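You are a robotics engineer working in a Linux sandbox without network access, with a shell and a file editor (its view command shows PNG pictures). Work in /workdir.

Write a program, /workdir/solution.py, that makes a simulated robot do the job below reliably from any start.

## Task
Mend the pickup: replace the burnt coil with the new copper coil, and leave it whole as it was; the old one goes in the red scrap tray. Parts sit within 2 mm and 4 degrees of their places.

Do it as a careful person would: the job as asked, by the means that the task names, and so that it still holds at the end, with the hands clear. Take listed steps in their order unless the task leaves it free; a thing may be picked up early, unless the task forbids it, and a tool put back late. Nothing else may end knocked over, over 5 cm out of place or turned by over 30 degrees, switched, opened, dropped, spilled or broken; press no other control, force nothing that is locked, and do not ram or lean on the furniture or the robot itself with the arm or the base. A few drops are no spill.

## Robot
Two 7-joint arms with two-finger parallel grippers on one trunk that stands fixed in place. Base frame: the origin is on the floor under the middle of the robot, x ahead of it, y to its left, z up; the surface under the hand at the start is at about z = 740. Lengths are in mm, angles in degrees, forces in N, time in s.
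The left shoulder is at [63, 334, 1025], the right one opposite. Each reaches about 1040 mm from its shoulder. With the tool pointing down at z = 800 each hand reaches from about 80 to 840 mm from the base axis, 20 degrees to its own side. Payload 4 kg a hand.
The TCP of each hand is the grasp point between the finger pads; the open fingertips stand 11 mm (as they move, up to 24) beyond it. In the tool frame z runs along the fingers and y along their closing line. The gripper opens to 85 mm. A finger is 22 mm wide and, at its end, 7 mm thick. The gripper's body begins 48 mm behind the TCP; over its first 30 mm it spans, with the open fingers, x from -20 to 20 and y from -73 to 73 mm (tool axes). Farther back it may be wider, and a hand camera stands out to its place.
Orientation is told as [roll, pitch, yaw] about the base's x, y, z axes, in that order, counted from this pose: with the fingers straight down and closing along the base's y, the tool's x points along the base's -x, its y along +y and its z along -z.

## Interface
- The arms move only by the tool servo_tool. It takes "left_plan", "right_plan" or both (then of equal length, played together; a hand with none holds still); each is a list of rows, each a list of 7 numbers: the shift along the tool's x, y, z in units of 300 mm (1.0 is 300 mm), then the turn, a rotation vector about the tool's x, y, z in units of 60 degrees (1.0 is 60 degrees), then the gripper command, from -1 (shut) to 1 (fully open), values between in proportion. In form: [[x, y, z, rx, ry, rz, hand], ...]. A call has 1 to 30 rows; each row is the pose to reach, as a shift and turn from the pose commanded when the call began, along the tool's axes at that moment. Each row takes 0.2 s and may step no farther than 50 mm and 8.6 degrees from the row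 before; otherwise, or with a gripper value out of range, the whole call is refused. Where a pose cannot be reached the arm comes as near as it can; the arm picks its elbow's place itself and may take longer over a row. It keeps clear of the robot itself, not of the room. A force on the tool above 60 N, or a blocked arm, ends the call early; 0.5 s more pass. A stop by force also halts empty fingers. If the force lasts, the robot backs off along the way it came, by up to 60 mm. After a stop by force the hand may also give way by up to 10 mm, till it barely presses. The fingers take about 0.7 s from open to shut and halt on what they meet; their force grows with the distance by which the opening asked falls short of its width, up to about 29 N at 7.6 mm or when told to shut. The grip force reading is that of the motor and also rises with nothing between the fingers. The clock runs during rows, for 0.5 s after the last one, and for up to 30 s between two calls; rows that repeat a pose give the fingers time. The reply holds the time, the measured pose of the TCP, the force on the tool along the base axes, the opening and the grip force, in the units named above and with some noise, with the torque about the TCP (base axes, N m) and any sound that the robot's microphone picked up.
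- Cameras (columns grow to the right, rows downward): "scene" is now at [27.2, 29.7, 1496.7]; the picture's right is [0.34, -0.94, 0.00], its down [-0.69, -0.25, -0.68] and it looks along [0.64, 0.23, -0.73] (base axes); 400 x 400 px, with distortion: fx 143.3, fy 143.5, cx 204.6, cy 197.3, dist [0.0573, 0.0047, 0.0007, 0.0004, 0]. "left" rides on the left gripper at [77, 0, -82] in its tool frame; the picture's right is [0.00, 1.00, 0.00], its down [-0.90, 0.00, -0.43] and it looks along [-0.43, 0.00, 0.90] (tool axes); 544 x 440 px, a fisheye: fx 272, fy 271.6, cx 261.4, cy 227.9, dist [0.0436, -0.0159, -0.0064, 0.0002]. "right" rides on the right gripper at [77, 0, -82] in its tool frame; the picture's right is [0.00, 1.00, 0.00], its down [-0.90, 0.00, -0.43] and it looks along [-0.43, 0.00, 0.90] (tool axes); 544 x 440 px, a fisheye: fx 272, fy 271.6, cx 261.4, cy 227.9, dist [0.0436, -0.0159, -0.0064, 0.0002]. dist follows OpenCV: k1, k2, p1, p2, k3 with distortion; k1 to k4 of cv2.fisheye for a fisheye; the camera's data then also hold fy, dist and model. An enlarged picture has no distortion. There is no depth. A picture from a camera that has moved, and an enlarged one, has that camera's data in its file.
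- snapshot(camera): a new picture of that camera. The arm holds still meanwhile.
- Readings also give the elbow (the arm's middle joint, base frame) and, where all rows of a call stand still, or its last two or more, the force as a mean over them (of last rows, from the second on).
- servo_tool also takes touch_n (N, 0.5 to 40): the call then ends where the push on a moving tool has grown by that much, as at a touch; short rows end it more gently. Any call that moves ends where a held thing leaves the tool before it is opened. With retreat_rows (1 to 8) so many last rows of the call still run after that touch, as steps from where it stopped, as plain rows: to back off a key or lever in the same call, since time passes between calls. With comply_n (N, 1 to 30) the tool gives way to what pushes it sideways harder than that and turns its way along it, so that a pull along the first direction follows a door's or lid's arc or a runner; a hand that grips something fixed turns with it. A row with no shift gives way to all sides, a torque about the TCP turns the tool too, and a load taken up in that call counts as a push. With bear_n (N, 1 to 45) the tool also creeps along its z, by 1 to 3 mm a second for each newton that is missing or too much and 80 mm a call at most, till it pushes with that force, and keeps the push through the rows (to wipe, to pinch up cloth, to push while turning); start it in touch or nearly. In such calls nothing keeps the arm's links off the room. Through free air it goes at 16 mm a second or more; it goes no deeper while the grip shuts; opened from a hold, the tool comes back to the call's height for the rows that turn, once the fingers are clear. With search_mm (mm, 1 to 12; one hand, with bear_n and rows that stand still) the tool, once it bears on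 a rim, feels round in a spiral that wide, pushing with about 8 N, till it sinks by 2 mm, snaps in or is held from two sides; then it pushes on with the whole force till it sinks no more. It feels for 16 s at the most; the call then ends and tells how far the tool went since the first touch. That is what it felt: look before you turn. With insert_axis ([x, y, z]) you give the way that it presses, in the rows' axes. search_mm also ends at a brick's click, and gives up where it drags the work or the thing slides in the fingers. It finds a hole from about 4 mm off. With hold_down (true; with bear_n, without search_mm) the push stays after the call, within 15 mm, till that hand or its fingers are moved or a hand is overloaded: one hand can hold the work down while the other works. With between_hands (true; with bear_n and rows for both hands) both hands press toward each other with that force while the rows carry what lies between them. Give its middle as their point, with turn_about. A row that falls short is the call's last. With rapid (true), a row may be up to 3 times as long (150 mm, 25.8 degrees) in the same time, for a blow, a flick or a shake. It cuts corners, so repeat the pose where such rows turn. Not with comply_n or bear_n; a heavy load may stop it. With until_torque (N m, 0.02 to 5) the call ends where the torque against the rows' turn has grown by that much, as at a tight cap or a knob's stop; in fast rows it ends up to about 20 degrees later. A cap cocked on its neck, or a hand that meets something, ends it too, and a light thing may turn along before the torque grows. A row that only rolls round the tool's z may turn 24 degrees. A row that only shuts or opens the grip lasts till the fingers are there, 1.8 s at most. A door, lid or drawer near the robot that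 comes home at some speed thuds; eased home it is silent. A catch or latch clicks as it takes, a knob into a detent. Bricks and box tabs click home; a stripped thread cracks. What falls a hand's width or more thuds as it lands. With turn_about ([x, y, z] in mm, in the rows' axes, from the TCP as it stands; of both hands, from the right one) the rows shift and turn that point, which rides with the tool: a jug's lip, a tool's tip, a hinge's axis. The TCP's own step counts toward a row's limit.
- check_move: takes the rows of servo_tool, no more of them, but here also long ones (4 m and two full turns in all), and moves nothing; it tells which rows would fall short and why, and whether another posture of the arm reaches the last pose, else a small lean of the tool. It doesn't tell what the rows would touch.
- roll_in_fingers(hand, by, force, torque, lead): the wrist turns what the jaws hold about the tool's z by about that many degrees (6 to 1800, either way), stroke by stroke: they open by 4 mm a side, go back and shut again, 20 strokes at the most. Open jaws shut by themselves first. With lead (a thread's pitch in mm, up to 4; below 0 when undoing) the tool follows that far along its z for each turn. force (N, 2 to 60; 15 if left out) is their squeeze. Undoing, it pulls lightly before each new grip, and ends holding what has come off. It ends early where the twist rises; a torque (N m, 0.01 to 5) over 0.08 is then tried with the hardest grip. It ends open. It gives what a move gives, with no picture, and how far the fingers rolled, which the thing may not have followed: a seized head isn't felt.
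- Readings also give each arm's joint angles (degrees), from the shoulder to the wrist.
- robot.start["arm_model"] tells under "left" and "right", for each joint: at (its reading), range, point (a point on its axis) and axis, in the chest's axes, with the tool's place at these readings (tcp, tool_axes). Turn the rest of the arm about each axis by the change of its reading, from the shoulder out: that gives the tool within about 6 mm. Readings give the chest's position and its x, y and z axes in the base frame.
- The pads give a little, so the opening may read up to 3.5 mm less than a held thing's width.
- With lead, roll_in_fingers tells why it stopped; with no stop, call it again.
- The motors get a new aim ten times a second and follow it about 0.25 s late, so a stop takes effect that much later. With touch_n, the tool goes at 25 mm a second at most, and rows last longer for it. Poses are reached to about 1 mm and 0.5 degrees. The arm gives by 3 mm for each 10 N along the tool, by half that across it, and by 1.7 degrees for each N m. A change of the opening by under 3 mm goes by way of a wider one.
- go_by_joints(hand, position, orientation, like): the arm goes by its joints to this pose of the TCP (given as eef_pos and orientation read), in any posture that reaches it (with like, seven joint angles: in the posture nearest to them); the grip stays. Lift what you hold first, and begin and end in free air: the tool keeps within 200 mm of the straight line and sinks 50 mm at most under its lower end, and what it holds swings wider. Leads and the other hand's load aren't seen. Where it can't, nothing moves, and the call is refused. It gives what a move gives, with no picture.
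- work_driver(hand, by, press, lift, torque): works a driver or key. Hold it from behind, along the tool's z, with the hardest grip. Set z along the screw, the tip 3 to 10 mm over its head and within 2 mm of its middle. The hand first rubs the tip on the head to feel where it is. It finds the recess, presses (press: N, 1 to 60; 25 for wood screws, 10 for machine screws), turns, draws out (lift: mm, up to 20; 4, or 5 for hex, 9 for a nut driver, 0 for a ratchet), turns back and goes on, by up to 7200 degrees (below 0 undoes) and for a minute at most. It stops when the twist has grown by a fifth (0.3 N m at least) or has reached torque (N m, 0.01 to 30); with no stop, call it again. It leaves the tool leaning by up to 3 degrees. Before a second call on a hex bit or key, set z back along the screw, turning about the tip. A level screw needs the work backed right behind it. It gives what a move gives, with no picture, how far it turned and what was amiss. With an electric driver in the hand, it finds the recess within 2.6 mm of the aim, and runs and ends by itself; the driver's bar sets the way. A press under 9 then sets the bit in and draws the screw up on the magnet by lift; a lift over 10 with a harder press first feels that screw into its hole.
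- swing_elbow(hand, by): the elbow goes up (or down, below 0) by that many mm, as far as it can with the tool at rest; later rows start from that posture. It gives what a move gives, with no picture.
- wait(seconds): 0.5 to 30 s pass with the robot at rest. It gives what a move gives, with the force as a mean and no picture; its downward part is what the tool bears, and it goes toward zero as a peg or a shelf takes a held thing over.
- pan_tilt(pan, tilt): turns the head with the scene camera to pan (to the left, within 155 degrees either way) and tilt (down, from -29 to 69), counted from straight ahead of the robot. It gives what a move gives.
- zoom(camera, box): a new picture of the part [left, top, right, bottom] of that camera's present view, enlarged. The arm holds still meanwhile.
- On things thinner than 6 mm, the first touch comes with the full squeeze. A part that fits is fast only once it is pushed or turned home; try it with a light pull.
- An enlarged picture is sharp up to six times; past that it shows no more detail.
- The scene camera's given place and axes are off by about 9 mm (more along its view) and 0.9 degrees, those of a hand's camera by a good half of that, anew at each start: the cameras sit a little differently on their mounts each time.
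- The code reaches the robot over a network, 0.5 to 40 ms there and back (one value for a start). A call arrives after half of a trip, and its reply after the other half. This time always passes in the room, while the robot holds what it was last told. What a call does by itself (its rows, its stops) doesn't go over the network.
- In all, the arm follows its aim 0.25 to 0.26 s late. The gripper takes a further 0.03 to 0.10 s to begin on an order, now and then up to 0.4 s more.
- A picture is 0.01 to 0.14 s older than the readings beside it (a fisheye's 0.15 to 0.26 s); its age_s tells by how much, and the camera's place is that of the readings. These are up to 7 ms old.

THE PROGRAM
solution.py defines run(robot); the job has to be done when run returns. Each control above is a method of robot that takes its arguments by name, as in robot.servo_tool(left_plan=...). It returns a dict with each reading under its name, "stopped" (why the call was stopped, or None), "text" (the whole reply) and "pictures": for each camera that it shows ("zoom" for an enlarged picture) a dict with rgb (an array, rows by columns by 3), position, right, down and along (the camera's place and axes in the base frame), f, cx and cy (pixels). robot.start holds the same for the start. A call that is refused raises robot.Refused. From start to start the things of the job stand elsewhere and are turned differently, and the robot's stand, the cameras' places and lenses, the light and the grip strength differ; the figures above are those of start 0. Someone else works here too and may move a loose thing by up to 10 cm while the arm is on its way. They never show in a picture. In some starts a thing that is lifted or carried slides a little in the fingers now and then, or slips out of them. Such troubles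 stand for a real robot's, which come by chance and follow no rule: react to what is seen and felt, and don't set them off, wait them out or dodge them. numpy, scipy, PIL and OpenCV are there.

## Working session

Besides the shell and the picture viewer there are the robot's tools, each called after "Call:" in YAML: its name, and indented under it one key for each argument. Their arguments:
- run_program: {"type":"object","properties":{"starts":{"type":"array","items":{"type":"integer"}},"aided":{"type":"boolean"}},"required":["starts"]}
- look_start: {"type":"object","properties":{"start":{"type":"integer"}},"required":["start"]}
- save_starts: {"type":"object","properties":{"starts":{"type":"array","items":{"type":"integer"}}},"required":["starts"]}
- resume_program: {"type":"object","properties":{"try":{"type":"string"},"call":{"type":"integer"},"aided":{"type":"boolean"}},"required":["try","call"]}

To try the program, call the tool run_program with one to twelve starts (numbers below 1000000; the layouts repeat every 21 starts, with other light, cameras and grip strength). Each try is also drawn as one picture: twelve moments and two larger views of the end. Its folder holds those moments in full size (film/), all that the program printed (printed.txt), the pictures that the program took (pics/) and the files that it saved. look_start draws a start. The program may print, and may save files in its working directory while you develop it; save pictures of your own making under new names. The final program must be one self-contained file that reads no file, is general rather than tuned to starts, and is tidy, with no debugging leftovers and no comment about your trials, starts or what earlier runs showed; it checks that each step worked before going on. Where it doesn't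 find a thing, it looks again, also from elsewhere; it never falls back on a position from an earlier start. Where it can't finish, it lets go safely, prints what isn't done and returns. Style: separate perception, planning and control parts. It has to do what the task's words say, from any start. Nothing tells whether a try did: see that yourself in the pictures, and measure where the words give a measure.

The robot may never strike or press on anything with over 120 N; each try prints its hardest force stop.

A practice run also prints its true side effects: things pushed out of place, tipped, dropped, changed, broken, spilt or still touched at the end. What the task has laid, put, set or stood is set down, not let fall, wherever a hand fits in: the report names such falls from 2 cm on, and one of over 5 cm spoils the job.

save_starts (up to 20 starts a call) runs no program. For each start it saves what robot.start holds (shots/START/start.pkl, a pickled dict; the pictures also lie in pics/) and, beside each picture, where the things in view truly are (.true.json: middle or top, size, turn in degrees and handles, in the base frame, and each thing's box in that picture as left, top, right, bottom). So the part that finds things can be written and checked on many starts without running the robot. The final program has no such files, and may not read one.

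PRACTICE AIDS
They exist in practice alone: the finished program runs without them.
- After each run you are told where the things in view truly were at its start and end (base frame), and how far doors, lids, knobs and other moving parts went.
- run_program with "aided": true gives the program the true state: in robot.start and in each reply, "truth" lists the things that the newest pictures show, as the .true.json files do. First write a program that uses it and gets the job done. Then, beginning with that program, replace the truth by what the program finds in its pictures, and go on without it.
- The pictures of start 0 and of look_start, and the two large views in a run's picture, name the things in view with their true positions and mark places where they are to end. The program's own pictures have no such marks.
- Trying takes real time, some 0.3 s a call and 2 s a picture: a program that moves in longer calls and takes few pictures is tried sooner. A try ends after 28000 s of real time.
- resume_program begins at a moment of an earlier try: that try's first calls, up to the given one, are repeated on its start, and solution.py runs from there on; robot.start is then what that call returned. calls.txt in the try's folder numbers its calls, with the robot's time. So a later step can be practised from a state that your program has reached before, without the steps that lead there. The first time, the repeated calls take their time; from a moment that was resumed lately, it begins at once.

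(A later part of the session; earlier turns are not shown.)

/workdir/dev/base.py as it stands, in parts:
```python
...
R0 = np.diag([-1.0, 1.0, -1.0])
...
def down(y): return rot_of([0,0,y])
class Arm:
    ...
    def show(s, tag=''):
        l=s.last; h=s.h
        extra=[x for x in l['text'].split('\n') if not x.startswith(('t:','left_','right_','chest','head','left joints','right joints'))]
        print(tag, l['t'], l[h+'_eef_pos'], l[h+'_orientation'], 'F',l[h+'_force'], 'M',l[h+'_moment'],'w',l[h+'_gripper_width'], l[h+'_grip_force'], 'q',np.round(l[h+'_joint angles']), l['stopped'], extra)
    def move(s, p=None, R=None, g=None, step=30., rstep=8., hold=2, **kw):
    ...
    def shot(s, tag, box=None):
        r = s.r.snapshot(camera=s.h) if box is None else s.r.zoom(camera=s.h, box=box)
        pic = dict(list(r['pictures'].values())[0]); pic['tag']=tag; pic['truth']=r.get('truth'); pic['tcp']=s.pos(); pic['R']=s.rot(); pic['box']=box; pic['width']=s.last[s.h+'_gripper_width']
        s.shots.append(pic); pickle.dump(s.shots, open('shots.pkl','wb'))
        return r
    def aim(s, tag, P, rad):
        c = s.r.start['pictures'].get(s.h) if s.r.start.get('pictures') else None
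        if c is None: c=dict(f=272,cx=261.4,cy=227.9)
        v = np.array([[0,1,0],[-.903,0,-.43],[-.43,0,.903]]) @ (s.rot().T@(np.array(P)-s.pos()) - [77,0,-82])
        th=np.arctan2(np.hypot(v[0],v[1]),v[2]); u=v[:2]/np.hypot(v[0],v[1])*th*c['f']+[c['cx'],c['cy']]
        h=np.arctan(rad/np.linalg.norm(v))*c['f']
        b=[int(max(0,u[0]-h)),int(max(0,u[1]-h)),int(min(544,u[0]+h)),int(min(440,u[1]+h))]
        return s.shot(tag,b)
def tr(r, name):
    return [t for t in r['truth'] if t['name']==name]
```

View /tmp/m.png

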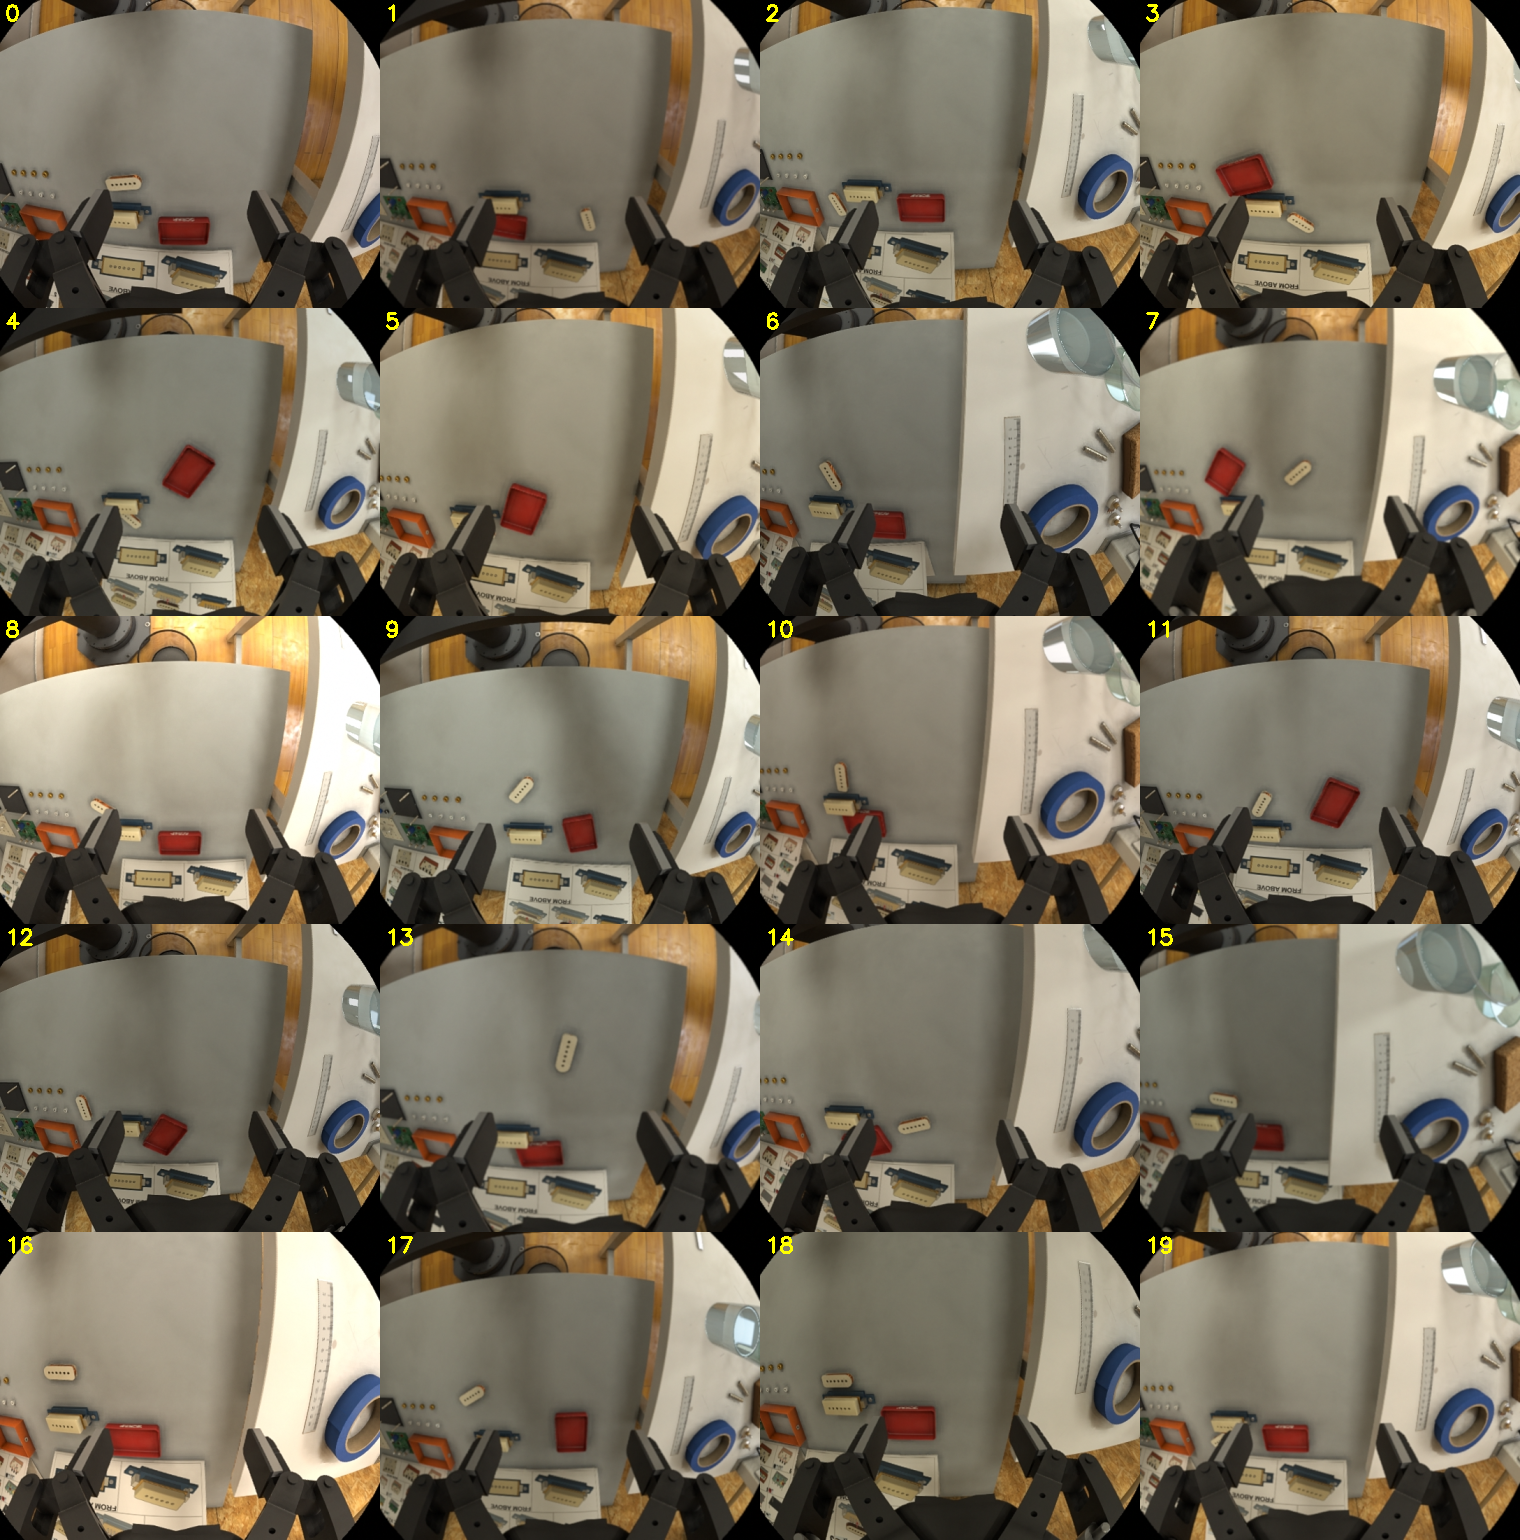

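```bash
cd /workdir; cat dev/base.py > solution.py; cat >> solution.py <<'EOF'
def lean(ax, deg, R): return Rot.from_euler(ax,deg,degrees=True).as_matrix()@R
def run(robot):
    a = Arm(robot, 'left'); b = Arm(robot,'right')
    T={t['name']:t for t in robot.start['truth']}
    b.last=robot.go_by_joints(hand='right', position=[400,-330,1080], orientation=[0,0,90 if robot.start['right_joint angles'][6]>0 else -90]); b.show('right')
    R=lean('y',-15,down(-180))
    rpy=Rot.from_matrix(R@R0).as_euler('xyz',degrees=True)
    a.move([480,310,1060]); a.show()
    a.last=robot.go_by_joints(hand='left', position=[570,310,980], orientation=list(rpy), like=[0,30,0,80,0,60,0]); a.show('survey')
    a.last=robot.wait(seconds=0.5)
    r=a.shot('survey'); T.update({t['name']:t for t in r['truth']})
    P=np.array(T['pickup cover']['centre'])+[0,0,9]; C=np.array(T['copper coil']['centre'])+[0,0,7]
    a.aim('far cover',P,70); a.aim('far coil',C,70)
    for i,(yaw,ax,deg,d) in enumerate([(-180,'y',-25,[-30,0,60]),(-270,'y',-20,[-20,0,45]),(-270,'y',0,[0,20,40]),(-180,'y',0,[-40,0,40]),(-90,'x',20,[0,-30,60]),(-90,'y',0,[0,0,35])]):
        a.move(P+d, lean(ax,deg,down(yaw)),hold=3); a.show('cal')
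        a.aim(f'cal {i}',P,55)
    r=a.shot('wide'); T.update({t['name']:t for t in r['truth']}); C=np.array(T['copper coil']['centre'])+[0,0,7]
    y=(T['copper coil']['yaw']+270)%180-270
    a.move([C[0],C[1],830],down(y),g=38,hold=3); a.show('coil')
    r=a.aim('coil',C,55); print(tr(r,'copper coil'))
    a.move([400,200,1100],lean('y',-45,down(-180+25)),g=38,hold=3); a.show('show')
    for t in T.values(): print(t)
EOF
```

```text
(no output)
```

Call:
run_program:
  starts: [7,8,9,12,18,13]
  aided: true

```text
start 7: the program ran to its end; ended at 50 s after 23 calls; force stops 0; side effects: none; picture: runs/007_start7/film.png
truly, at the start (base frame, mm): copper coil middle [650.0, 383.0, 747.0], turned 133.0 degrees; pickup cover middle [755.0, 200.0, 780.0], turned -90.0 degrees; scrap top [653.0, 173.0, 744.0], turned -38.0 degrees; steel rule middle [570.0, 590.0, 940.0], turned 8.0 degrees; beaker of water middle [410.0, 620.0, 995.0], turned 0.0 degrees; masking tape middle [630.0, 680.0, 952.0], turned 0.0 degrees; tremolo spring middle [528.0, 705.0, 944.0], turned 75.0 degrees; tremolo spring middle [510.0, 720.0, 944.0], turned 60.0 degrees; open-ended spanner middle [265.0, 571.0, 941.0], turned 5.0 degrees; glass cleaning dish middle [420.0, 730.0, 958.0], turned 0.0 degrees; spare potentiometer middle [612.0, 790.0, 955.0], turned 0.0 degrees; sanding block middle [530.0, 810.0, 955.0], turned 30.0 degrees; brass thumb nut middle [660.0, -82.0, 745.0], turned -90.0 degrees; brass thumb nut middle [660.0, -39.0, 745.0], turned -90.0 degrees; brass thumb nut middle [660.0, -125.0, 745.0], turned -90.0 degrees; brass thumb nut middle [660.0, 4.0, 745.0], turned -90.0 degrees
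truly, at the end (base frame, mm): copper coil middle [650.0, 383.0, 747.0], turned 133.0 degrees; pickup cover middle [755.0, 200.0, 780.0], turned -90.0 degrees; burnt coil middle [755.0, 200.0, 777.0], turned -90.0 degrees; scrap top [653.0, 173.0, 744.0], turned -38.0 degrees; red scrap tray middle [653.0, 173.0, 751.0], turned -38.0 degrees; pedal base middle [690.0, -250.0, 768.0], turned -90.0 degrees

{'name': 'copper coil', 'centre': [650.0, 383.0, 747.0], 'size': [79.0, 30.0, 14.0], 'yaw': 133.0, 'tilt': 0, 'foot_top_z': [740.0, 754.0]}
{'name': 'pickup cover', 'centre': [755.0, 200.0, 780.0], 'size': [87.0, 37.0, 19.0], 'yaw': -90.0, 'tilt': 0, 'foot_top_z': [770.0, 789.0]}
{'name': 'scrap', 'top': [653.0, 173.0, 744.0], 'size': [119.0, 79.0], 'yaw': -38.0}
{'name': 'steel rule', 'centre': [570.0, 590.0, 940.0], 'size': [156.0, 18.0, 1.0], 'yaw': 8.0, 'tilt': 0, 'foot_top_z': [940.0, 941.0]}
{'name': 'beaker of water', 'centre': [410.0, 620.0, 995.0], 'size': [72.0, 70.0, 110.0], 'yaw': 0.0, 'tilt': 0, 'foot_top_z': [940.0, 1050.0]}
{'name': 'masking tape', 'centre': [630.0, 680.0, 952.0], 'size': [112.0, 112.0, 25.0], 'yaw': 0.0, 'tilt': 0, 'foot_top_z': [940.0, 965.0]}
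{'name': 'tremolo spring', 'centre': [510.0, 720.0, 944.0], 'size': [50.0, 8.0, 8.0], 'yaw': 60.0, 'tilt': 0, 'foot_top_z': [940.0, 948.0]}
{'name': 'open-ended spanner', 'centre': [265.0, 571.0, 941.0], 'size': [90.0, 32.0, 3.0], 'yaw': 5.0, 'tilt': 0, 'foot_top_z': [940.0, 943.0]}
{'name': 'glass cleaning dish', 'centre': [420.0, 730.0, 958.0], 'size': [80.0, 78.0, 35.0], 'yaw': 0.0, 'tilt': 0, 'foot_top_z': [940.0, 975.0]}
{'name': 'spare potentiometer', 'centre': [612.0, 790.0, 955.0], 'size': [28.0, 24.0, 30.0], 'yaw': 0.0, 'tilt': 0, 'foot_top_z': [940.0, 970.0]}
{'name': 'sanding block', 'centre': [530.0, 810.0, 955.0], 'size': [110.0, 62.0, 30.0], 'yaw': 30.0, 'tilt': 0, 'foot_top_z': [940.0, 970.0]}
{'name': 'brass thumb nut', 'centre': [660.0, -125.0, 745.0], 'size': [16.0, 16.0, 10.0], 'yaw': -90.0, 'tilt': 0, 'foot_top_z': [740.0, 750.0]}
{'name': 'red scrap tray', 'centre': [653.0, 173.0, 751.0], 'size': [125.0, 85.0, 22.0], 'yaw': -38.0, 'tilt': 0, 'foot_top_z': [740.0, 762.0]}
{'name': 'spacer', 'centre': [725.0, 4.0, 745.0], 'size': [12.0, 12.0, 10.0], 'yaw': -90.0, 'tilt': 0, 'foot_top_z': [740.0, 750.0]}
{'name': 'pedal base', 'centre': [690.0, -250.0, 768.0], 'size': [150.0, 115.0, 56.0], 'yaw': -90.0, 'tilt': 0, 'foot_top_z': [740.0, 796.0]}
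{'name': 'burnt coil', 'centre': [755.0, 200.0, 777.0], 'size': [79.0, 30.0, 14.0], 'yaw': -90.0, 'tilt': 0, 'foot_top_z': [770.0, 784.0]}
{'name': 'pickup leaflet', 'centre': [1000.0, 334.0, 873.0], 'size': [420.0, 193.0, 265.0], 'yaw': -90.0, 'tilt': 0, 'foot_top_z': [740.0, 1005.0]}
{'name': 'pedal shell', 'centre': [835.0, -64.0, 760.0], 'size': [150.0, 115.0, 40.0], 'yaw': -93.0, 'tilt': 0, 'foot_top_z': [740.0, 780.0]}

start 8: the program ran to its end; ended at 47 s after 23 calls; force stops 0; side effects: none; picture: runs/007_start8/film.png
truly, at the start (base frame, mm): copper coil middle [695.0, 190.0, 747.0], turned -126.0 degrees; pickup cover middle [755.0, 250.0, 780.0], turned -90.0 degrees; scrap top [815.0, 400.0, 744.0], turned -90.0 degrees; beaker of water middle [410.0, 670.0, 995.0], turned 0.0 degrees; steel rule middle [570.0, 640.0, 940.0], turned 8.0 degrees; open-ended spanner middle [265.0, 621.0, 941.0], turned 5.0 degrees; tremolo spring middle [528.0, 755.0, 944.0], turned 75.0 degrees; masking tape middle [630.0, 730.0, 952.0], turned 0.0 degrees; tremolo spring middle [510.0, 770.0, 944.0], turned 60.0 degrees; glass cleaning dish middle [420.0, 780.0, 958.0], turned 0.0 degrees; brass thumb nut middle [660.0, -32.0, 745.0], turned -90.0 degrees; brass thumb nut middle [660.0, -75.0, 745.0], turned -90.0 degrees; brass thumb nut middle [660.0, 11.0, 745.0], turned -90.0 degrees; brass thumb nut middle [660.0, 54.0, 745.0], turned -90.0 degrees
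truly, at the end (base frame, mm): copper coil middle [695.0, 190.0, 747.0], turned -126.0 degrees; pickup cover middle [755.0, 250.0, 780.0], turned -90.0 degrees; burnt coil middle [755.0, 250.0, 777.0], turned -90.0 degrees; scrap top [815.0, 400.0, 744.0], turned -90.0 degrees
94.4, 189.9, 828.7] [-0.2, -0.1, -125.7] F [0.0, 0.3, 0.2] M [0.02, 0.0, -0.03] w 38.0 0.1 q [ 13.  58.   3.  53.  -3.  70. -65.] None []
[{'name': 'copper coil', 'centre': [695.0, 190.0, 747.0], 'size': [79.0, 30.0, 14.0], 'yaw': -126.0, 'tilt': 0, 'foot_top_z': [740.0, 754.0]}]
show 47.0 [400.2, 202.1, 1099.5] [23.3, 40.0, -146.5] F [0.5, 0.4, 0.2] M [0.0, 0.01, 0.0] w 38.0 0.0 q [ 43. -16.  -2. 127.  46.  44. -97.] None []
{'name': 'copper coil', 'centre': [695.0, 190.0, 747.0], 'size': [79.0, 30.0, 14.0], 'yaw': -126.0, 'tilt': 0, 'foot_top_z': [740.0, 754.0]}
{'name': 'pickup cover', 'centre': [755.0, 250.0, 780.0], 'size': [87.0, 37.0, 19.0], 'yaw': -90.0, 'tilt': 0, 'foot_top_z': [770.0, 789.0]}
{'name': 'scrap', 'top': [815.0, 400.0, 744.0], 'size': [119.0, 79.0], 'yaw': -90.0}
{'name': 'beaker of water', 'centre': [410.0, 670.0, 995.0], 'size': [72.0, 70.0, 110.0], 'yaw': 0.0, 'tilt': 0, 'foot_top_z': [940.0, 1050.0]}
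{'name': 'steel rule', 'centre': [570.0, 640.0, 940.0], 'size': [156.0, 18.0, 1.0], 'yaw': 8.0, 'tilt': 0, 'foot_top_z': [940.0, 941.0]}
{'name': 'open-ended spanner', 'centre': [265.0, 621.0, 941.0], 'size': [90.0, 32.0, 3.0], 'yaw': 5.0, 'tilt': 0, 'foot_top_z': [940.0, 943.0]}
{'name': 'tremolo spring', 'centre': [510.0, 770.0, 944.0], 'size': [50.0, 8.0, 8.0], 'yaw': 60.0, 'tilt': 0, 'foot_top_z': [940.0, 948.0]}
{'name': 'masking tape', 'centre': [630.0, 730.0, 952.0], 'size': [112.0, 112.0, 25.0], 'yaw': 0.0, 'tilt': 0, 'foot_top_z': [940.0, 965.0]}
{'name': 'glass cleaning dish', 'centre': [420.0, 780.0, 958.0], 'size': [80.0, 78.0, 35.0], 'yaw': 0.0, 'tilt': 0, 'foot_top_z': [940.0, 975.0]}
{'name': 'brass thumb nut', 'centre': [660.0, -75.0, 745.0], 'size': [16.0, 16.0, 10.0], 'yaw': -90.0, 'tilt': 0, 'foot_top_z': [740.0, 750.0]}
{'name': 'red scrap tray', 'centre': [815.0, 400.0, 751.0], 'size': [125.0, 85.0, 22.0], 'yaw': -90.0, 'tilt': 0, 'foot_top_z': [740.0, 762.0]}
{'name': 'spacer', 'centre': [725.0, 11.0, 745.0], 'size': [12.0, 12.0, 10.0], 'yaw': -90.0, 'tilt': 0, 'foot_top_z': [740.0, 750.0]}
{'name': 'burnt coil', 'centre': [755.0, 250.0, 777.0], 'size': [79.0, 30.0, 14.0], 'yaw': -90.0, 'tilt': 0, 'foot_top_z': [770.0, 784.0]}
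{'name': 'pedal shell', 'centre': [835.0, -14.0, 760.0], 'size': [150.0, 115.0, 40.0], 'yaw': -93.0, 'tilt': 0, 'foot_top_z': [740.0, 780.0]}
{'name': 'pickup leaflet', 'centre': [1003.0, 413.0, 873.0], 'size': [420.0, 193.0, 265.0], 'yaw': -90.0, 'tilt': 0, 'foot_top_z': [740.0, 1005.0]}

start 9: the program ran to its end; ended at 47 s after 23 calls; force stops 0; side effects: none; picture: runs/007_start9/film.png
truly, at the start (base frame, mm): copper coil middle [572.0, 248.0, 747.0], turned 139.0 degrees; pickup cover middle [705.0, 250.0, 780.0], turned -90.0 degrees; scrap top [718.0, 403.0, 744.0], turned -168.0 degrees; beaker of water middle [360.0, 670.0, 995.0], turned 0.0 degrees; steel rule middle [520.0, 640.0, 940.0], turned 8.0 degrees; brass thumb nut middle [610.0, -32.0, 745.0], turned -90.0 degrees; brass thumb nut middle [610.0, 11.0, 745.0], turned -90.0 degrees; brass thumb nut middle [610.0, -75.0, 745.0], turned -90.0 degrees; brass thumb nut middle [610.0, 54.0, 745.0], turned -90.0 degrees; open-ended spanner middle [215.0, 621.0, 941.0], turned 5.0 degrees; spacer middle [675.0, -32.0, 745.0], turned -90.0 degrees; spacer middle [675.0, 11.0, 745.0], turned -90.0 degrees; spacer middle [675.0, -75.0, 745.0], turned -90.0 degrees; spacer middle [675.0, 54.0, 745.0], turned -90.0 degrees; pedal base middle [640.0, -200.0, 768.0], turned -90.0 degrees; tremolo spring middle [478.0, 755.0, 944.0], turned 75.0 degrees
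truly, at the end (base frame, mm): copper coil middle [572.0, 248.0, 747.0], turned 139.0 degrees; pickup cover middle [705.0, 250.0, 780.0], turned -90.0 degrees; burnt coil middle [705.0, 250.0, 777.0], turned -90.0 degrees; scrap top [718.0, 403.0, 744.0], turned -168.0 degrees; pedal base middle [640.0, -200.0, 768.0], turned -90.0 degrees; brass thumb nut middle [610.0, 54.0, 745.0], turned -90.0 degrees
571.9, 247.2, 829.4] [0.1, 0.2, 138.9] F [0.5, 0.2, -0.3] M [0.02, 0.03, 0.02] w 38.6 0.0 q [ -1.  43. -17.  88.  15.  51.  20.] None []
[{'name': 'copper coil', 'centre': [572.0, 248.0, 747.0], 'size': [79.0, 30.0, 14.0], 'yaw': 139.0, 'tilt': 0, 'foot_top_z': [740.0, 754.0]}]
show 47.1 [400.7, 199.0, 1099.4] [22.7, 40.1, -146.4] F [0.5, -0.5, -0.1] M [0.01, 0.02, -0.01] w 38.6 0.1 q [-12. -22. -38. 126.  13.  32. -63.] None []
{'name': 'copper coil', 'centre': [572.0, 248.0, 747.0], 'size': [79.0, 30.0, 14.0], 'yaw': 139.0, 'tilt': 0, 'foot_top_z': [740.0, 754.0]}
{'name': 'pickup cover', 'centre': [705.0, 250.0, 780.0], 'size': [87.0, 37.0, 19.0], 'yaw': -90.0, 'tilt': 0, 'foot_top_z': [770.0, 789.0]}
{'name': 'scrap', 'top': [718.0, 403.0, 744.0], 'size': [119.0, 79.0], 'yaw': -168.0}
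{'name': 'beaker of water', 'centre': [360.0, 670.0, 995.0], 'size': [72.0, 70.0, 110.0], 'yaw': 0.0, 'tilt': 0, 'foot_top_z': [940.0, 1050.0]}
{'name': 'steel rule', 'centre': [520.0, 640.0, 940.0], 'size': [156.0, 18.0, 1.0], 'yaw': 8.0, 'tilt': 0, 'foot_top_z': [940.0, 941.0]}
{'name': 'brass thumb nut', 'centre': [610.0, -75.0, 745.0], 'size': [16.0, 16.0, 10.0], 'yaw': -90.0, 'tilt': 0, 'foot_top_z': [740.0, 750.0]}
{'name': 'open-ended spanner', 'centre': [215.0, 621.0, 941.0], 'size': [90.0, 32.0, 3.0], 'yaw': 5.0, 'tilt': 0, 'foot_top_z': [940.0, 943.0]}
{'name': 'spacer', 'centre': [675.0, -75.0, 745.0], 'size': [12.0, 12.0, 10.0], 'yaw': -90.0, 'tilt': 0, 'foot_top_z': [740.0, 750.0]}
{'name': 'pedal base', 'centre': [640.0, -200.0, 768.0], 'size': [150.0, 115.0, 56.0], 'yaw': -90.0, 'tilt': 0, 'foot_top_z': [740.0, 796.0]}
{'name': 'tremolo spring', 'centre': [478.0, 755.0, 944.0], 'size': [50.0, 8.0, 8.0], 'yaw': 75.0, 'tilt': 0, 'foot_top_z': [940.0, 948.0]}
{'name': 'red scrap tray', 'centre': [718.0, 403.0, 751.0], 'size': [125.0, 85.0, 22.0], 'yaw': -168.0, 'tilt': 0, 'foot_top_z': [740.0, 762.0]}
{'name': 'pickup leaflet', 'centre': [957.0, 375.0, 873.0], 'size': [420.0, 193.0, 265.0], 'yaw': -97.0, 'tilt': 0, 'foot_top_z': [740.0, 1005.0]}
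{'name': 'masking tape', 'centre': [580.0, 730.0, 952.0], 'size': [112.0, 112.0, 25.0], 'yaw': 0.0, 'tilt': 0, 'foot_top_z': [940.0, 965.0]}
{'name': 'pedal shell', 'centre': [785.0, -14.0, 760.0], 'size': [150.0, 115.0, 40.0], 'yaw': -93.0, 'tilt': 0, 'foot_top_z': [740.0, 780.0]}
{'name': 'burnt coil', 'centre': [705.0, 250.0, 777.0], 'size': [79.0, 30.0, 14.0], 'yaw': -90.0, 'tilt': 0, 'foot_top_z': [770.0, 784.0]}

start 12: the program ran to its end; ended at 48 s after 23 calls; force stops 0; side effects: none; picture: runs/007_start12/film.png
truly, at the start (base frame, mm): copper coil middle [661.0, 126.0, 747.0], turned -175.0 degrees; pickup cover middle [705.0, 250.0, 780.0], turned -90.0 degrees; scrap top [748.0, 358.0, 744.0], turned 149.0 degrees; steel rule middle [520.0, 640.0, 940.0], turned 8.0 degrees; beaker of water middle [360.0, 670.0, 995.0], turned 0.0 degrees; open-ended spanner middle [215.0, 621.0, 941.0], turned 5.0 degrees; masking tape middle [580.0, 730.0, 952.0], turned 0.0 degrees; tremolo spring middle [478.0, 755.0, 944.0], turned 75.0 degrees; tremolo spring middle [460.0, 770.0, 944.0], turned 60.0 degrees; glass cleaning dish middle [370.0, 780.0, 958.0], turned 0.0 degrees; red scrap tray middle [748.0, 358.0, 751.0], turned 149.0 degrees
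truly, at the end (base frame, mm): copper coil middle [661.0, 126.0, 747.0], turned -175.0 degrees; pickup cover middle [705.0, 250.0, 780.0], turned -90.0 degrees; burnt coil middle [705.0, 250.0, 777.0], turned -90.0 degrees; scrap top [748.0, 358.0, 744.0], turned 149.0 degrees; pedal base middle [640.0, -200.0, 768.0], turned -90.0 degrees; brass thumb nut middle [610.0, 54.0, 745.0], turned -90.0 degrees
': 'copper coil', 'centre': [661.0, 126.0, 747.0], 'size': [79.0, 30.0, 14.0], 'yaw': -175.0, 'tilt': 0, 'foot_top_z': [740.0, 754.0]}]
show 47.8 [398.5, 203.7, 1100.8] [23.1, 39.8, -146.3] F [0.0, -0.7, 0.0] M [0.02, 0.01, -0.02] w 37.9 0.0 q [ 40. -17.  -4. 127.  44.  44. -95.] None []
{'name': 'copper coil', 'centre': [661.0, 126.0, 747.0], 'size': [79.0, 30.0, 14.0], 'yaw': -175.0, 'tilt': 0, 'foot_top_z': [740.0, 754.0]}
{'name': 'pickup cover', 'centre': [705.0, 250.0, 780.0], 'size': [87.0, 37.0, 19.0], 'yaw': -90.0, 'tilt': 0, 'foot_top_z': [770.0, 789.0]}
{'name': 'scrap', 'top': [748.0, 358.0, 744.0], 'size': [119.0, 79.0], 'yaw': 149.0}
{'name': 'steel rule', 'centre': [520.0, 640.0, 940.0], 'size': [156.0, 18.0, 1.0], 'yaw': 8.0, 'tilt': 0, 'foot_top_z': [940.0, 941.0]}
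{'name': 'beaker of water', 'centre': [360.0, 670.0, 995.0], 'size': [72.0, 70.0, 110.0], 'yaw': 0.0, 'tilt': 0, 'foot_top_z': [940.0, 1050.0]}
{'name': 'open-ended spanner', 'centre': [215.0, 621.0, 941.0], 'size': [90.0, 32.0, 3.0], 'yaw': 5.0, 'tilt': 0, 'foot_top_z': [940.0, 943.0]}
{'name': 'masking tape', 'centre': [580.0, 730.0, 952.0], 'size': [112.0, 112.0, 25.0], 'yaw': 0.0, 'tilt': 0, 'foot_top_z': [940.0, 965.0]}
{'name': 'tremolo spring', 'centre': [460.0, 770.0, 944.0], 'size': [50.0, 8.0, 8.0], 'yaw': 60.0, 'tilt': 0, 'foot_top_z': [940.0, 948.0]}
{'name': 'glass cleaning dish', 'centre': [370.0, 780.0, 958.0], 'size': [80.0, 78.0, 35.0], 'yaw': 0.0, 'tilt': 0, 'foot_top_z': [940.0, 975.0]}
{'name': 'red scrap tray', 'centre': [748.0, 358.0, 751.0], 'size': [125.0, 85.0, 22.0], 'yaw': 149.0, 'tilt': 0, 'foot_top_z': [740.0, 762.0]}
{'name': 'brass thumb nut', 'centre': [610.0, -75.0, 745.0], 'size': [16.0, 16.0, 10.0], 'yaw': -90.0, 'tilt': 0, 'foot_top_z': [740.0, 750.0]}
{'name': 'spacer', 'centre': [675.0, 54.0, 745.0], 'size': [12.0, 12.0, 10.0], 'yaw': -90.0, 'tilt': 0, 'foot_top_z': [740.0, 750.0]}
{'name': 'pickup leaflet', 'centre': [977.0, 322.0, 873.0], 'size': [420.0, 193.0, 265.0], 'yaw': -87.0, 'tilt': 0, 'foot_top_z': [740.0, 1005.0]}
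{'name': 'pedal base', 'centre': [640.0, -200.0, 768.0], 'size': [150.0, 115.0, 56.0], 'yaw': -90.0, 'tilt': 0, 'foot_top_z': [740.0, 796.0]}
{'name': 'pedal shell', 'centre': [785.0, -14.0, 760.0], 'size': [150.0, 115.0, 40.0], 'yaw': -93.0, 'tilt': 0, 'foot_top_z': [740.0, 780.0]}
{'name': 'burnt coil', 'centre': [705.0, 250.0, 777.0], 'size': [79.0, 30.0, 14.0], 'yaw': -90.0, 'tilt': 0, 'foot_top_z': [770.0, 784.0]}

start 18: the program ran to its end; ended at 46 s after 23 calls; force stops 0; side effects: none; picture: runs/007_start18/film.png
truly, at the start (base frame, mm): copper coil middle [604.0, 288.0, 747.0], turned 89.0 degrees; pickup cover middle [655.0, 300.0, 780.0], turned -90.0 degrees; scrap top [715.0, 450.0, 744.0], turned -90.0 degrees; steel rule middle [470.0, 690.0, 940.0], turned 8.0 degrees; masking tape middle [530.0, 780.0, 952.0], turned 0.0 degrees; beaker of water middle [310.0, 720.0, 995.0], turned 0.0 degrees; tremolo spring middle [428.0, 805.0, 944.0], turned 75.0 degrees; tremolo spring middle [410.0, 820.0, 944.0], turned 60.0 degrees; red scrap tray middle [715.0, 450.0, 751.0], turned -90.0 degrees; brass thumb nut middle [560.0, 18.0, 745.0], turned -90.0 degrees; brass thumb nut middle [560.0, 61.0, 745.0], turned -90.0 degrees; brass thumb nut middle [560.0, -25.0, 745.0], turned -90.0 degrees; spare potentiometer middle [512.0, 890.0, 955.0], turned 0.0 degrees; brass thumb nut middle [560.0, 104.0, 745.0], turned -90.0 degrees; glass cleaning dish middle [320.0, 830.0, 958.0], turned 0.0 degrees; spare potentiometer middle [551.0, 922.0, 955.0], turned 70.0 degrees
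truly, at the end (base frame, mm): copper coil middle [604.0, 288.0, 747.0], turned 89.0 degrees; pickup cover middle [655.0, 300.0, 780.0], turned -90.0 degrees; burnt coil middle [655.0, 300.0, 777.0], turned -90.0 degrees; scrap top [715.0, 450.0, 744.0], turned -90.0 degrees; brass thumb nut middle [560.0, 104.0, 745.0], turned -90.0 degrees; brass thumb nut middle [560.0, 61.0, 745.0], turned -90.0 degrees; pedal base middle [590.0, -150.0, 768.0], turned -90.0 degrees; brass thumb nut middle [560.0, 18.0, 745.0], turned -90.0 degrees; brass thumb nut middle [560.0, -25.0, 745.0], turned -90.0 degrees
pper coil', 'centre': [604.0, 288.0, 747.0], 'size': [79.0, 30.0, 14.0], 'yaw': 89.0, 'tilt': 0, 'foot_top_z': [740.0, 754.0]}]
show 45.9 [403.5, 197.0, 1100.9] [22.7, 39.9, -146.7] F [0.8, -0.9, -1.4] M [0.01, 0.04, 0.01] w 38.2 0.0 q [  60.  -16.   10.  126.   50.   49. -102.] None []
{'name': 'copper coil', 'centre': [604.0, 288.0, 747.0], 'size': [79.0, 30.0, 14.0], 'yaw': 89.0, 'tilt': 0, 'foot_top_z': [740.0, 754.0]}
{'name': 'pickup cover', 'centre': [655.0, 300.0, 780.0], 'size': [87.0, 37.0, 19.0], 'yaw': -90.0, 'tilt': 0, 'foot_top_z': [770.0, 789.0]}
{'name': 'scrap', 'top': [715.0, 450.0, 744.0], 'size': [119.0, 79.0], 'yaw': -90.0}
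{'name': 'steel rule', 'centre': [470.0, 690.0, 940.0], 'size': [156.0, 18.0, 1.0], 'yaw': 8.0, 'tilt': 0, 'foot_top_z': [940.0, 941.0]}
{'name': 'masking tape', 'centre': [530.0, 780.0, 952.0], 'size': [112.0, 112.0, 25.0], 'yaw': 0.0, 'tilt': 0, 'foot_top_z': [940.0, 965.0]}
{'name': 'beaker of water', 'centre': [310.0, 720.0, 995.0], 'size': [72.0, 70.0, 110.0], 'yaw': 0.0, 'tilt': 0, 'foot_top_z': [940.0, 1050.0]}
{'name': 'tremolo spring', 'centre': [410.0, 820.0, 944.0], 'size': [50.0, 8.0, 8.0], 'yaw': 60.0, 'tilt': 0, 'foot_top_z': [940.0, 948.0]}
{'name': 'red scrap tray', 'centre': [715.0, 450.0, 751.0], 'size': [125.0, 85.0, 22.0], 'yaw': -90.0, 'tilt': 0, 'foot_top_z': [740.0, 762.0]}
{'name': 'brass thumb nut', 'centre': [560.0, -25.0, 745.0], 'size': [16.0, 16.0, 10.0], 'yaw': -90.0, 'tilt': 0, 'foot_top_z': [740.0, 750.0]}
{'name': 'spare potentiometer', 'centre': [551.0, 922.0, 955.0], 'size': [28.0, 24.0, 30.0], 'yaw': 70.0, 'tilt': 0, 'foot_top_z': [940.0, 970.0]}
{'name': 'glass cleaning dish', 'centre': [320.0, 830.0, 958.0], 'size': [80.0, 78.0, 35.0], 'yaw': 0.0, 'tilt': 0, 'foot_top_z': [940.0, 975.0]}
{'name': 'spacer', 'centre': [625.0, -25.0, 745.0], 'size': [12.0, 12.0, 10.0], 'yaw': -90.0, 'tilt': 0, 'foot_top_z': [740.0, 750.0]}
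{'name': 'pickup leaflet', 'centre': [926.0, 308.0, 873.0], 'size': [420.0, 193.0, 265.0], 'yaw': -88.0, 'tilt': 0, 'foot_top_z': [740.0, 1005.0]}
{'name': 'pedal shell', 'centre': [735.0, 36.0, 760.0], 'size': [150.0, 115.0, 40.0], 'yaw': -93.0, 'tilt': 0, 'foot_top_z': [740.0, 780.0]}
{'name': 'pedal base', 'centre': [590.0, -150.0, 768.0], 'size': [150.0, 115.0, 56.0], 'yaw': -90.0, 'tilt': 0, 'foot_top_z': [740.0, 796.0]}
{'name': 'burnt coil', 'centre': [655.0, 300.0, 777.0], 'size': [79.0, 30.0, 14.0], 'yaw': -90.0, 'tilt': 0, 'foot_top_z': [770.0, 784.0]}

start 13: the program ran to its end; ended at 47 s after 23 calls; force stops 0; side effects: none; picture: runs/007_start13/film.png
truly, at the start (base frame, mm): copper coil middle [494.0, 388.0, 747.0], turned -14.0 degrees; pickup cover middle [705.0, 250.0, 780.0], turned -90.0 degrees; scrap top [782.0, 319.0, 744.0], turned -85.0 degrees; steel rule middle [520.0, 640.0, 940.0], turned 8.0 degrees; beaker of water middle [360.0, 670.0, 995.0], turned 0.0 degrees; open-ended spanner middle [215.0, 621.0, 941.0], turned 5.0 degrees; masking tape middle [580.0, 730.0, 952.0], turned 0.0 degrees; brass thumb nut middle [610.0, 11.0, 745.0], turned -90.0 degrees; brass thumb nut middle [610.0, -32.0, 745.0], turned -90.0 degrees; tremolo spring middle [478.0, 755.0, 944.0], turned 75.0 degrees; brass thumb nut middle [610.0, 54.0, 745.0], turned -90.0 degrees; brass thumb nut middle [610.0, -75.0, 745.0], turned -90.0 degrees; tremolo spring middle [460.0, 770.0, 944.0], turned 60.0 degrees; spacer middle [675.0, 11.0, 745.0], turned -90.0 degrees; spacer middle [675.0, -32.0, 745.0], turned -90.0 degrees; spacer middle [675.0, 54.0, 745.0], turned -90.0 degrees
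truly, at the end (base frame, mm): copper coil middle [494.0, 388.0, 747.0], turned -14.0 degrees; pickup cover middle [705.0, 250.0, 780.0], turned -90.0 degrees; burnt coil middle [705.0, 250.0, 777.0], turned -90.0 degrees; scrap top [782.0, 319.0, 744.0], turned -85.0 degrees; pedal base middle [640.0, -200.0, 768.0], turned -90.0 degrees; brass thumb nut middle [610.0, 54.0, 745.0], turned -90.0 degrees
[493.8, 388.6, 831.2] [-0.1, 0.2, 165.8] F [1.0, 0.5, -0.1] M [0.0, -0.02, -0.01] w 37.9 0.1 q [-15.  34. -11. 105.   9.  41.  14.] None []
[{'name': 'copper coil', 'centre': [494.0, 388.0, 747.0], 'size': [79.0, 30.0, 14.0], 'yaw': -14.0, 'tilt': 0, 'foot_top_z': [740.0, 754.0]}]
show 47.0 [401.0, 200.1, 1099.9] [22.7, 39.7, -146.9] F [-0.8, 0.5, 0.9] M [-0.03, 0.02, -0.03] w 37.9 0.1 q [-19. -24. -40. 126.   3.  32. -51.] None []
{'name': 'copper coil', 'centre': [494.0, 388.0, 747.0], 'size': [79.0, 30.0, 14.0], 'yaw': -14.0, 'tilt': 0, 'foot_top_z': [740.0, 754.0]}
{'name': 'pickup cover', 'centre': [705.0, 250.0, 780.0], 'size': [87.0, 37.0, 19.0], 'yaw': -90.0, 'tilt': 0, 'foot_top_z': [770.0, 789.0]}
{'name': 'scrap', 'top': [782.0, 319.0, 744.0], 'size': [119.0, 79.0], 'yaw': -85.0}
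{'name': 'steel rule', 'centre': [520.0, 640.0, 940.0], 'size': [156.0, 18.0, 1.0], 'yaw': 8.0, 'tilt': 0, 'foot_top_z': [940.0, 941.0]}
{'name': 'beaker of water', 'centre': [360.0, 670.0, 995.0], 'size': [72.0, 70.0, 110.0], 'yaw': 0.0, 'tilt': 0, 'foot_top_z': [940.0, 1050.0]}
{'name': 'open-ended spanner', 'centre': [215.0, 621.0, 941.0], 'size': [90.0, 32.0, 3.0], 'yaw': 5.0, 'tilt': 0, 'foot_top_z': [940.0, 943.0]}
{'name': 'masking tape', 'centre': [580.0, 730.0, 952.0], 'size': [112.0, 112.0, 25.0], 'yaw': 0.0, 'tilt': 0, 'foot_top_z': [940.0, 965.0]}
{'name': 'brass thumb nut', 'centre': [610.0, -75.0, 745.0], 'size': [16.0, 16.0, 10.0], 'yaw': -90.0, 'tilt': 0, 'foot_top_z': [740.0, 750.0]}
{'name': 'tremolo spring', 'centre': [460.0, 770.0, 944.0], 'size': [50.0, 8.0, 8.0], 'yaw': 60.0, 'tilt': 0, 'foot_top_z': [940.0, 948.0]}
{'name': 'spacer', 'centre': [675.0, 11.0, 745.0], 'size': [12.0, 12.0, 10.0], 'yaw': -90.0, 'tilt': 0, 'foot_top_z': [740.0, 750.0]}
{'name': 'red scrap tray', 'centre': [782.0, 319.0, 751.0], 'size': [125.0, 85.0, 22.0], 'yaw': -85.0, 'tilt': 0, 'foot_top_z': [740.0, 762.0]}
{'name': 'pickup leaflet', 'centre': [958.0, 307.0, 873.0], 'size': [420.0, 193.0, 265.0], 'yaw': -92.0, 'tilt': 0, 'foot_top_z': [740.0, 1005.0]}
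{'name': 'pedal base', 'centre': [640.0, -200.0, 768.0], 'size': [150.0, 115.0, 56.0], 'yaw': -90.0, 'tilt': 0, 'foot_top_z': [740.0, 796.0]}
{'name': 'pedal shell', 'centre': [785.0, -14.0, 760.0], 'size': [150.0, 115.0, 40.0], 'yaw': -93.0, 'tilt': 0, 'foot_top_z': [740.0, 780.0]}
{'name': 'burnt coil', 'centre': [705.0, 250.0, 777.0], 'size': [79.0, 30.0, 14.0], 'yaw': -90.0, 'tilt': 0, 'foot_top_z': [770.0, 784.0]}
```

```bash
cd /workdir; for s in 7 9 12; do grep -v '^{\|^\[' runs/007_start$s/printed.txt | sed 's/F \[.*w / /' | cut -c1-230 | head -9; done; python3 -c "
import pickle,cv2,numpy as np
ims=[]
for s in (7,8,9,12,18,13):
    S=pickle.load(open(f'runs/007_start{s}/shots.pkl','rb'))
    ims.append(S[0]['rgb'][:,:,::-1])
cv2.imwrite('/tmp/m.png',np.vstack([np.hstack(ims[k*3:k*3+3]) for k in range(2)]))
"
```

```text
right 12.3 [400.1, -330.1, 1080.3] [0.0, 0.0, 90.1]  85.1 0.1 q [ 15.   4.  16.  96.  -1.  80. -88.] None []
 14.2 [479.4, 310.7, 1060.0] [0.0, -0.1, 0.0]  85.3 0.0 q [  41.   20.   55.   87.  -17.   81. -165.] None []
survey 22.8 [570.0, 309.9, 980.5] [0.0, 15.0, 180.0]  85.3 0.0 q [ -6.  21. -11.  95.   7.  49.  -8.] None []
cal 26.5 [725.4, 200.3, 849.2] [-0.1, 25.1, -179.8]  85.3 0.0 q [ 12.  46.  -2.  82.  15.  29. -26.] None []
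cal 30.0 [734.9, 200.0, 834.0] [-20.0, -0.1, 89.5]  85.3 0.1 q [ -1.  53. -28.  73.  40.  43.  52.] None []
cal 31.9 [753.5, 220.5, 828.3] [-0.2, 0.2, 90.5]  85.3 0.1 q [  4.  70. -22.  30.  21.  83.  75.] None []
cal 35.5 [715.6, 199.0, 830.8] [-0.1, -0.1, 179.8]  85.3 0.1 q [  9.  61.  -7.  45.   7.  74. -14.] None []
cal 39.4 [749.8, 174.6, 845.5] [-0.9, 18.4, -98.3]  12: joint 4 at its end (1 is at the shoulder); short by 7.0 mm and 8.0 degrees)']
cal 41.2 [754.3, 200.4, 824.0] [-0.1, -0.1, -89.9]  85.3 0.0 q [ 13.  70.  12.  28. -12.  84. -97.] None []
right 11.9 [399.7, -330.0, 1080.2] [0.0, 0.2, 90.2]  85.2 0.0 q [ 17.   4.  18.  96.  -1.  80. -88.] None []
 13.4 [480.1, 309.7, 1060.4] [0.0, -0.1, 0.1]  85.1 0.1 q [-43.  39. -85.  84.  39.  92. 140.] None []
survey 21.6 [569.6, 309.9, 980.0] [0.0, 14.9, 179.7]  85.1 0.1 q [ -7.  22. -14.  95.   8.  49.  -9.] None []
cal 25.0 [675.5, 251.2, 850.2] [-0.1, 25.3, -179.7]  85.1 0.0 q [  7.  39.  -3.  95.  17.  21. -24.] None []
cal 28.5 [685.5, 249.5, 833.6] [-19.7, 0.1, 90.2]  85.1 0.1 q [ -8.  47. -29.  87.  42.  37.  49.] None []
cal 30.3 [704.8, 270.2, 827.8] [-0.3, 0.1, 89.7]  85.1 0.1 q [ -4.  60. -25.  54.  23.  70.  74.] None []
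cal 33.8 [665.0, 249.0, 830.1] [0.0, -0.1, -179.9]  85.1 0.0 q [  5.  52.  -4.  65.   4.  63. -10.] None []
cal 37.4 [704.7, 220.3, 848.5] [-0.1, 20.1, -90.1]  85.1 0.1 q [  26.   64.   26.   42.   -4.   82. -102.] None []
cal 39.1 [705.1, 250.6, 824.3] [-0.1, 0.0, -90.0]  85.1 0.1 q [ 13.  58.  17.  53. -15.  70. -89.] None []
right 12.5 [400.0, -330.0, 1080.0] [-0.1, 0.0, -90.3]  85.0 0.0 q [-17.   5. -18.  95.   2.  80.  88.] None []
 14.2 [480.4, 309.5, 1060.1] [0.0, 0.0, 0.0]  85.3 0.0 q [  23.   16.   27.   86.   -7.   79. -175.] None []
survey 23.2 [570.2, 309.6, 980.2] [0.1, 15.1, -180.0]  85.3 0.0 q [ -7.  21. -13.  95.   8.  49.  -9.] None []
cal 26.6 [674.8, 250.5, 848.0] [0.0, 24.6, -179.8]  85.3 0.0 q [  7.  40.  -3.  95.  16.  22. -23.] None []
cal 30.1 [684.3, 249.5, 834.6] [-20.1, -0.3, 89.9]  85.3 0.1 q [ -7.  47. -28.  87.  42.  36.  49.] None []
cal 31.9 [704.3, 269.4, 828.1] [-0.1, 0.2, 89.8]  85.3 0.0 q [ -4.  60. -26.  53.  23.  71.  73.] None []
cal 35.4 [666.0, 250.4, 828.8] [0.0, 0.2, -180.0]  85.3 0.0 q [  5.  52.  -5.  66.   5.  62. -10.] None []
cal 39.0 [704.6, 220.8, 850.3] [-0.3, 19.8, -90.0]  85.3 0.1 q [  26.   64.   26.   41.   -4.   82. -102.] None []
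cal 40.7 [704.9, 249.7, 823.4] [0.0, 0.2, -90.0]  85.3 0.2 q [ 13.  58.  16.  54. -14.  70. -90.] None []
```

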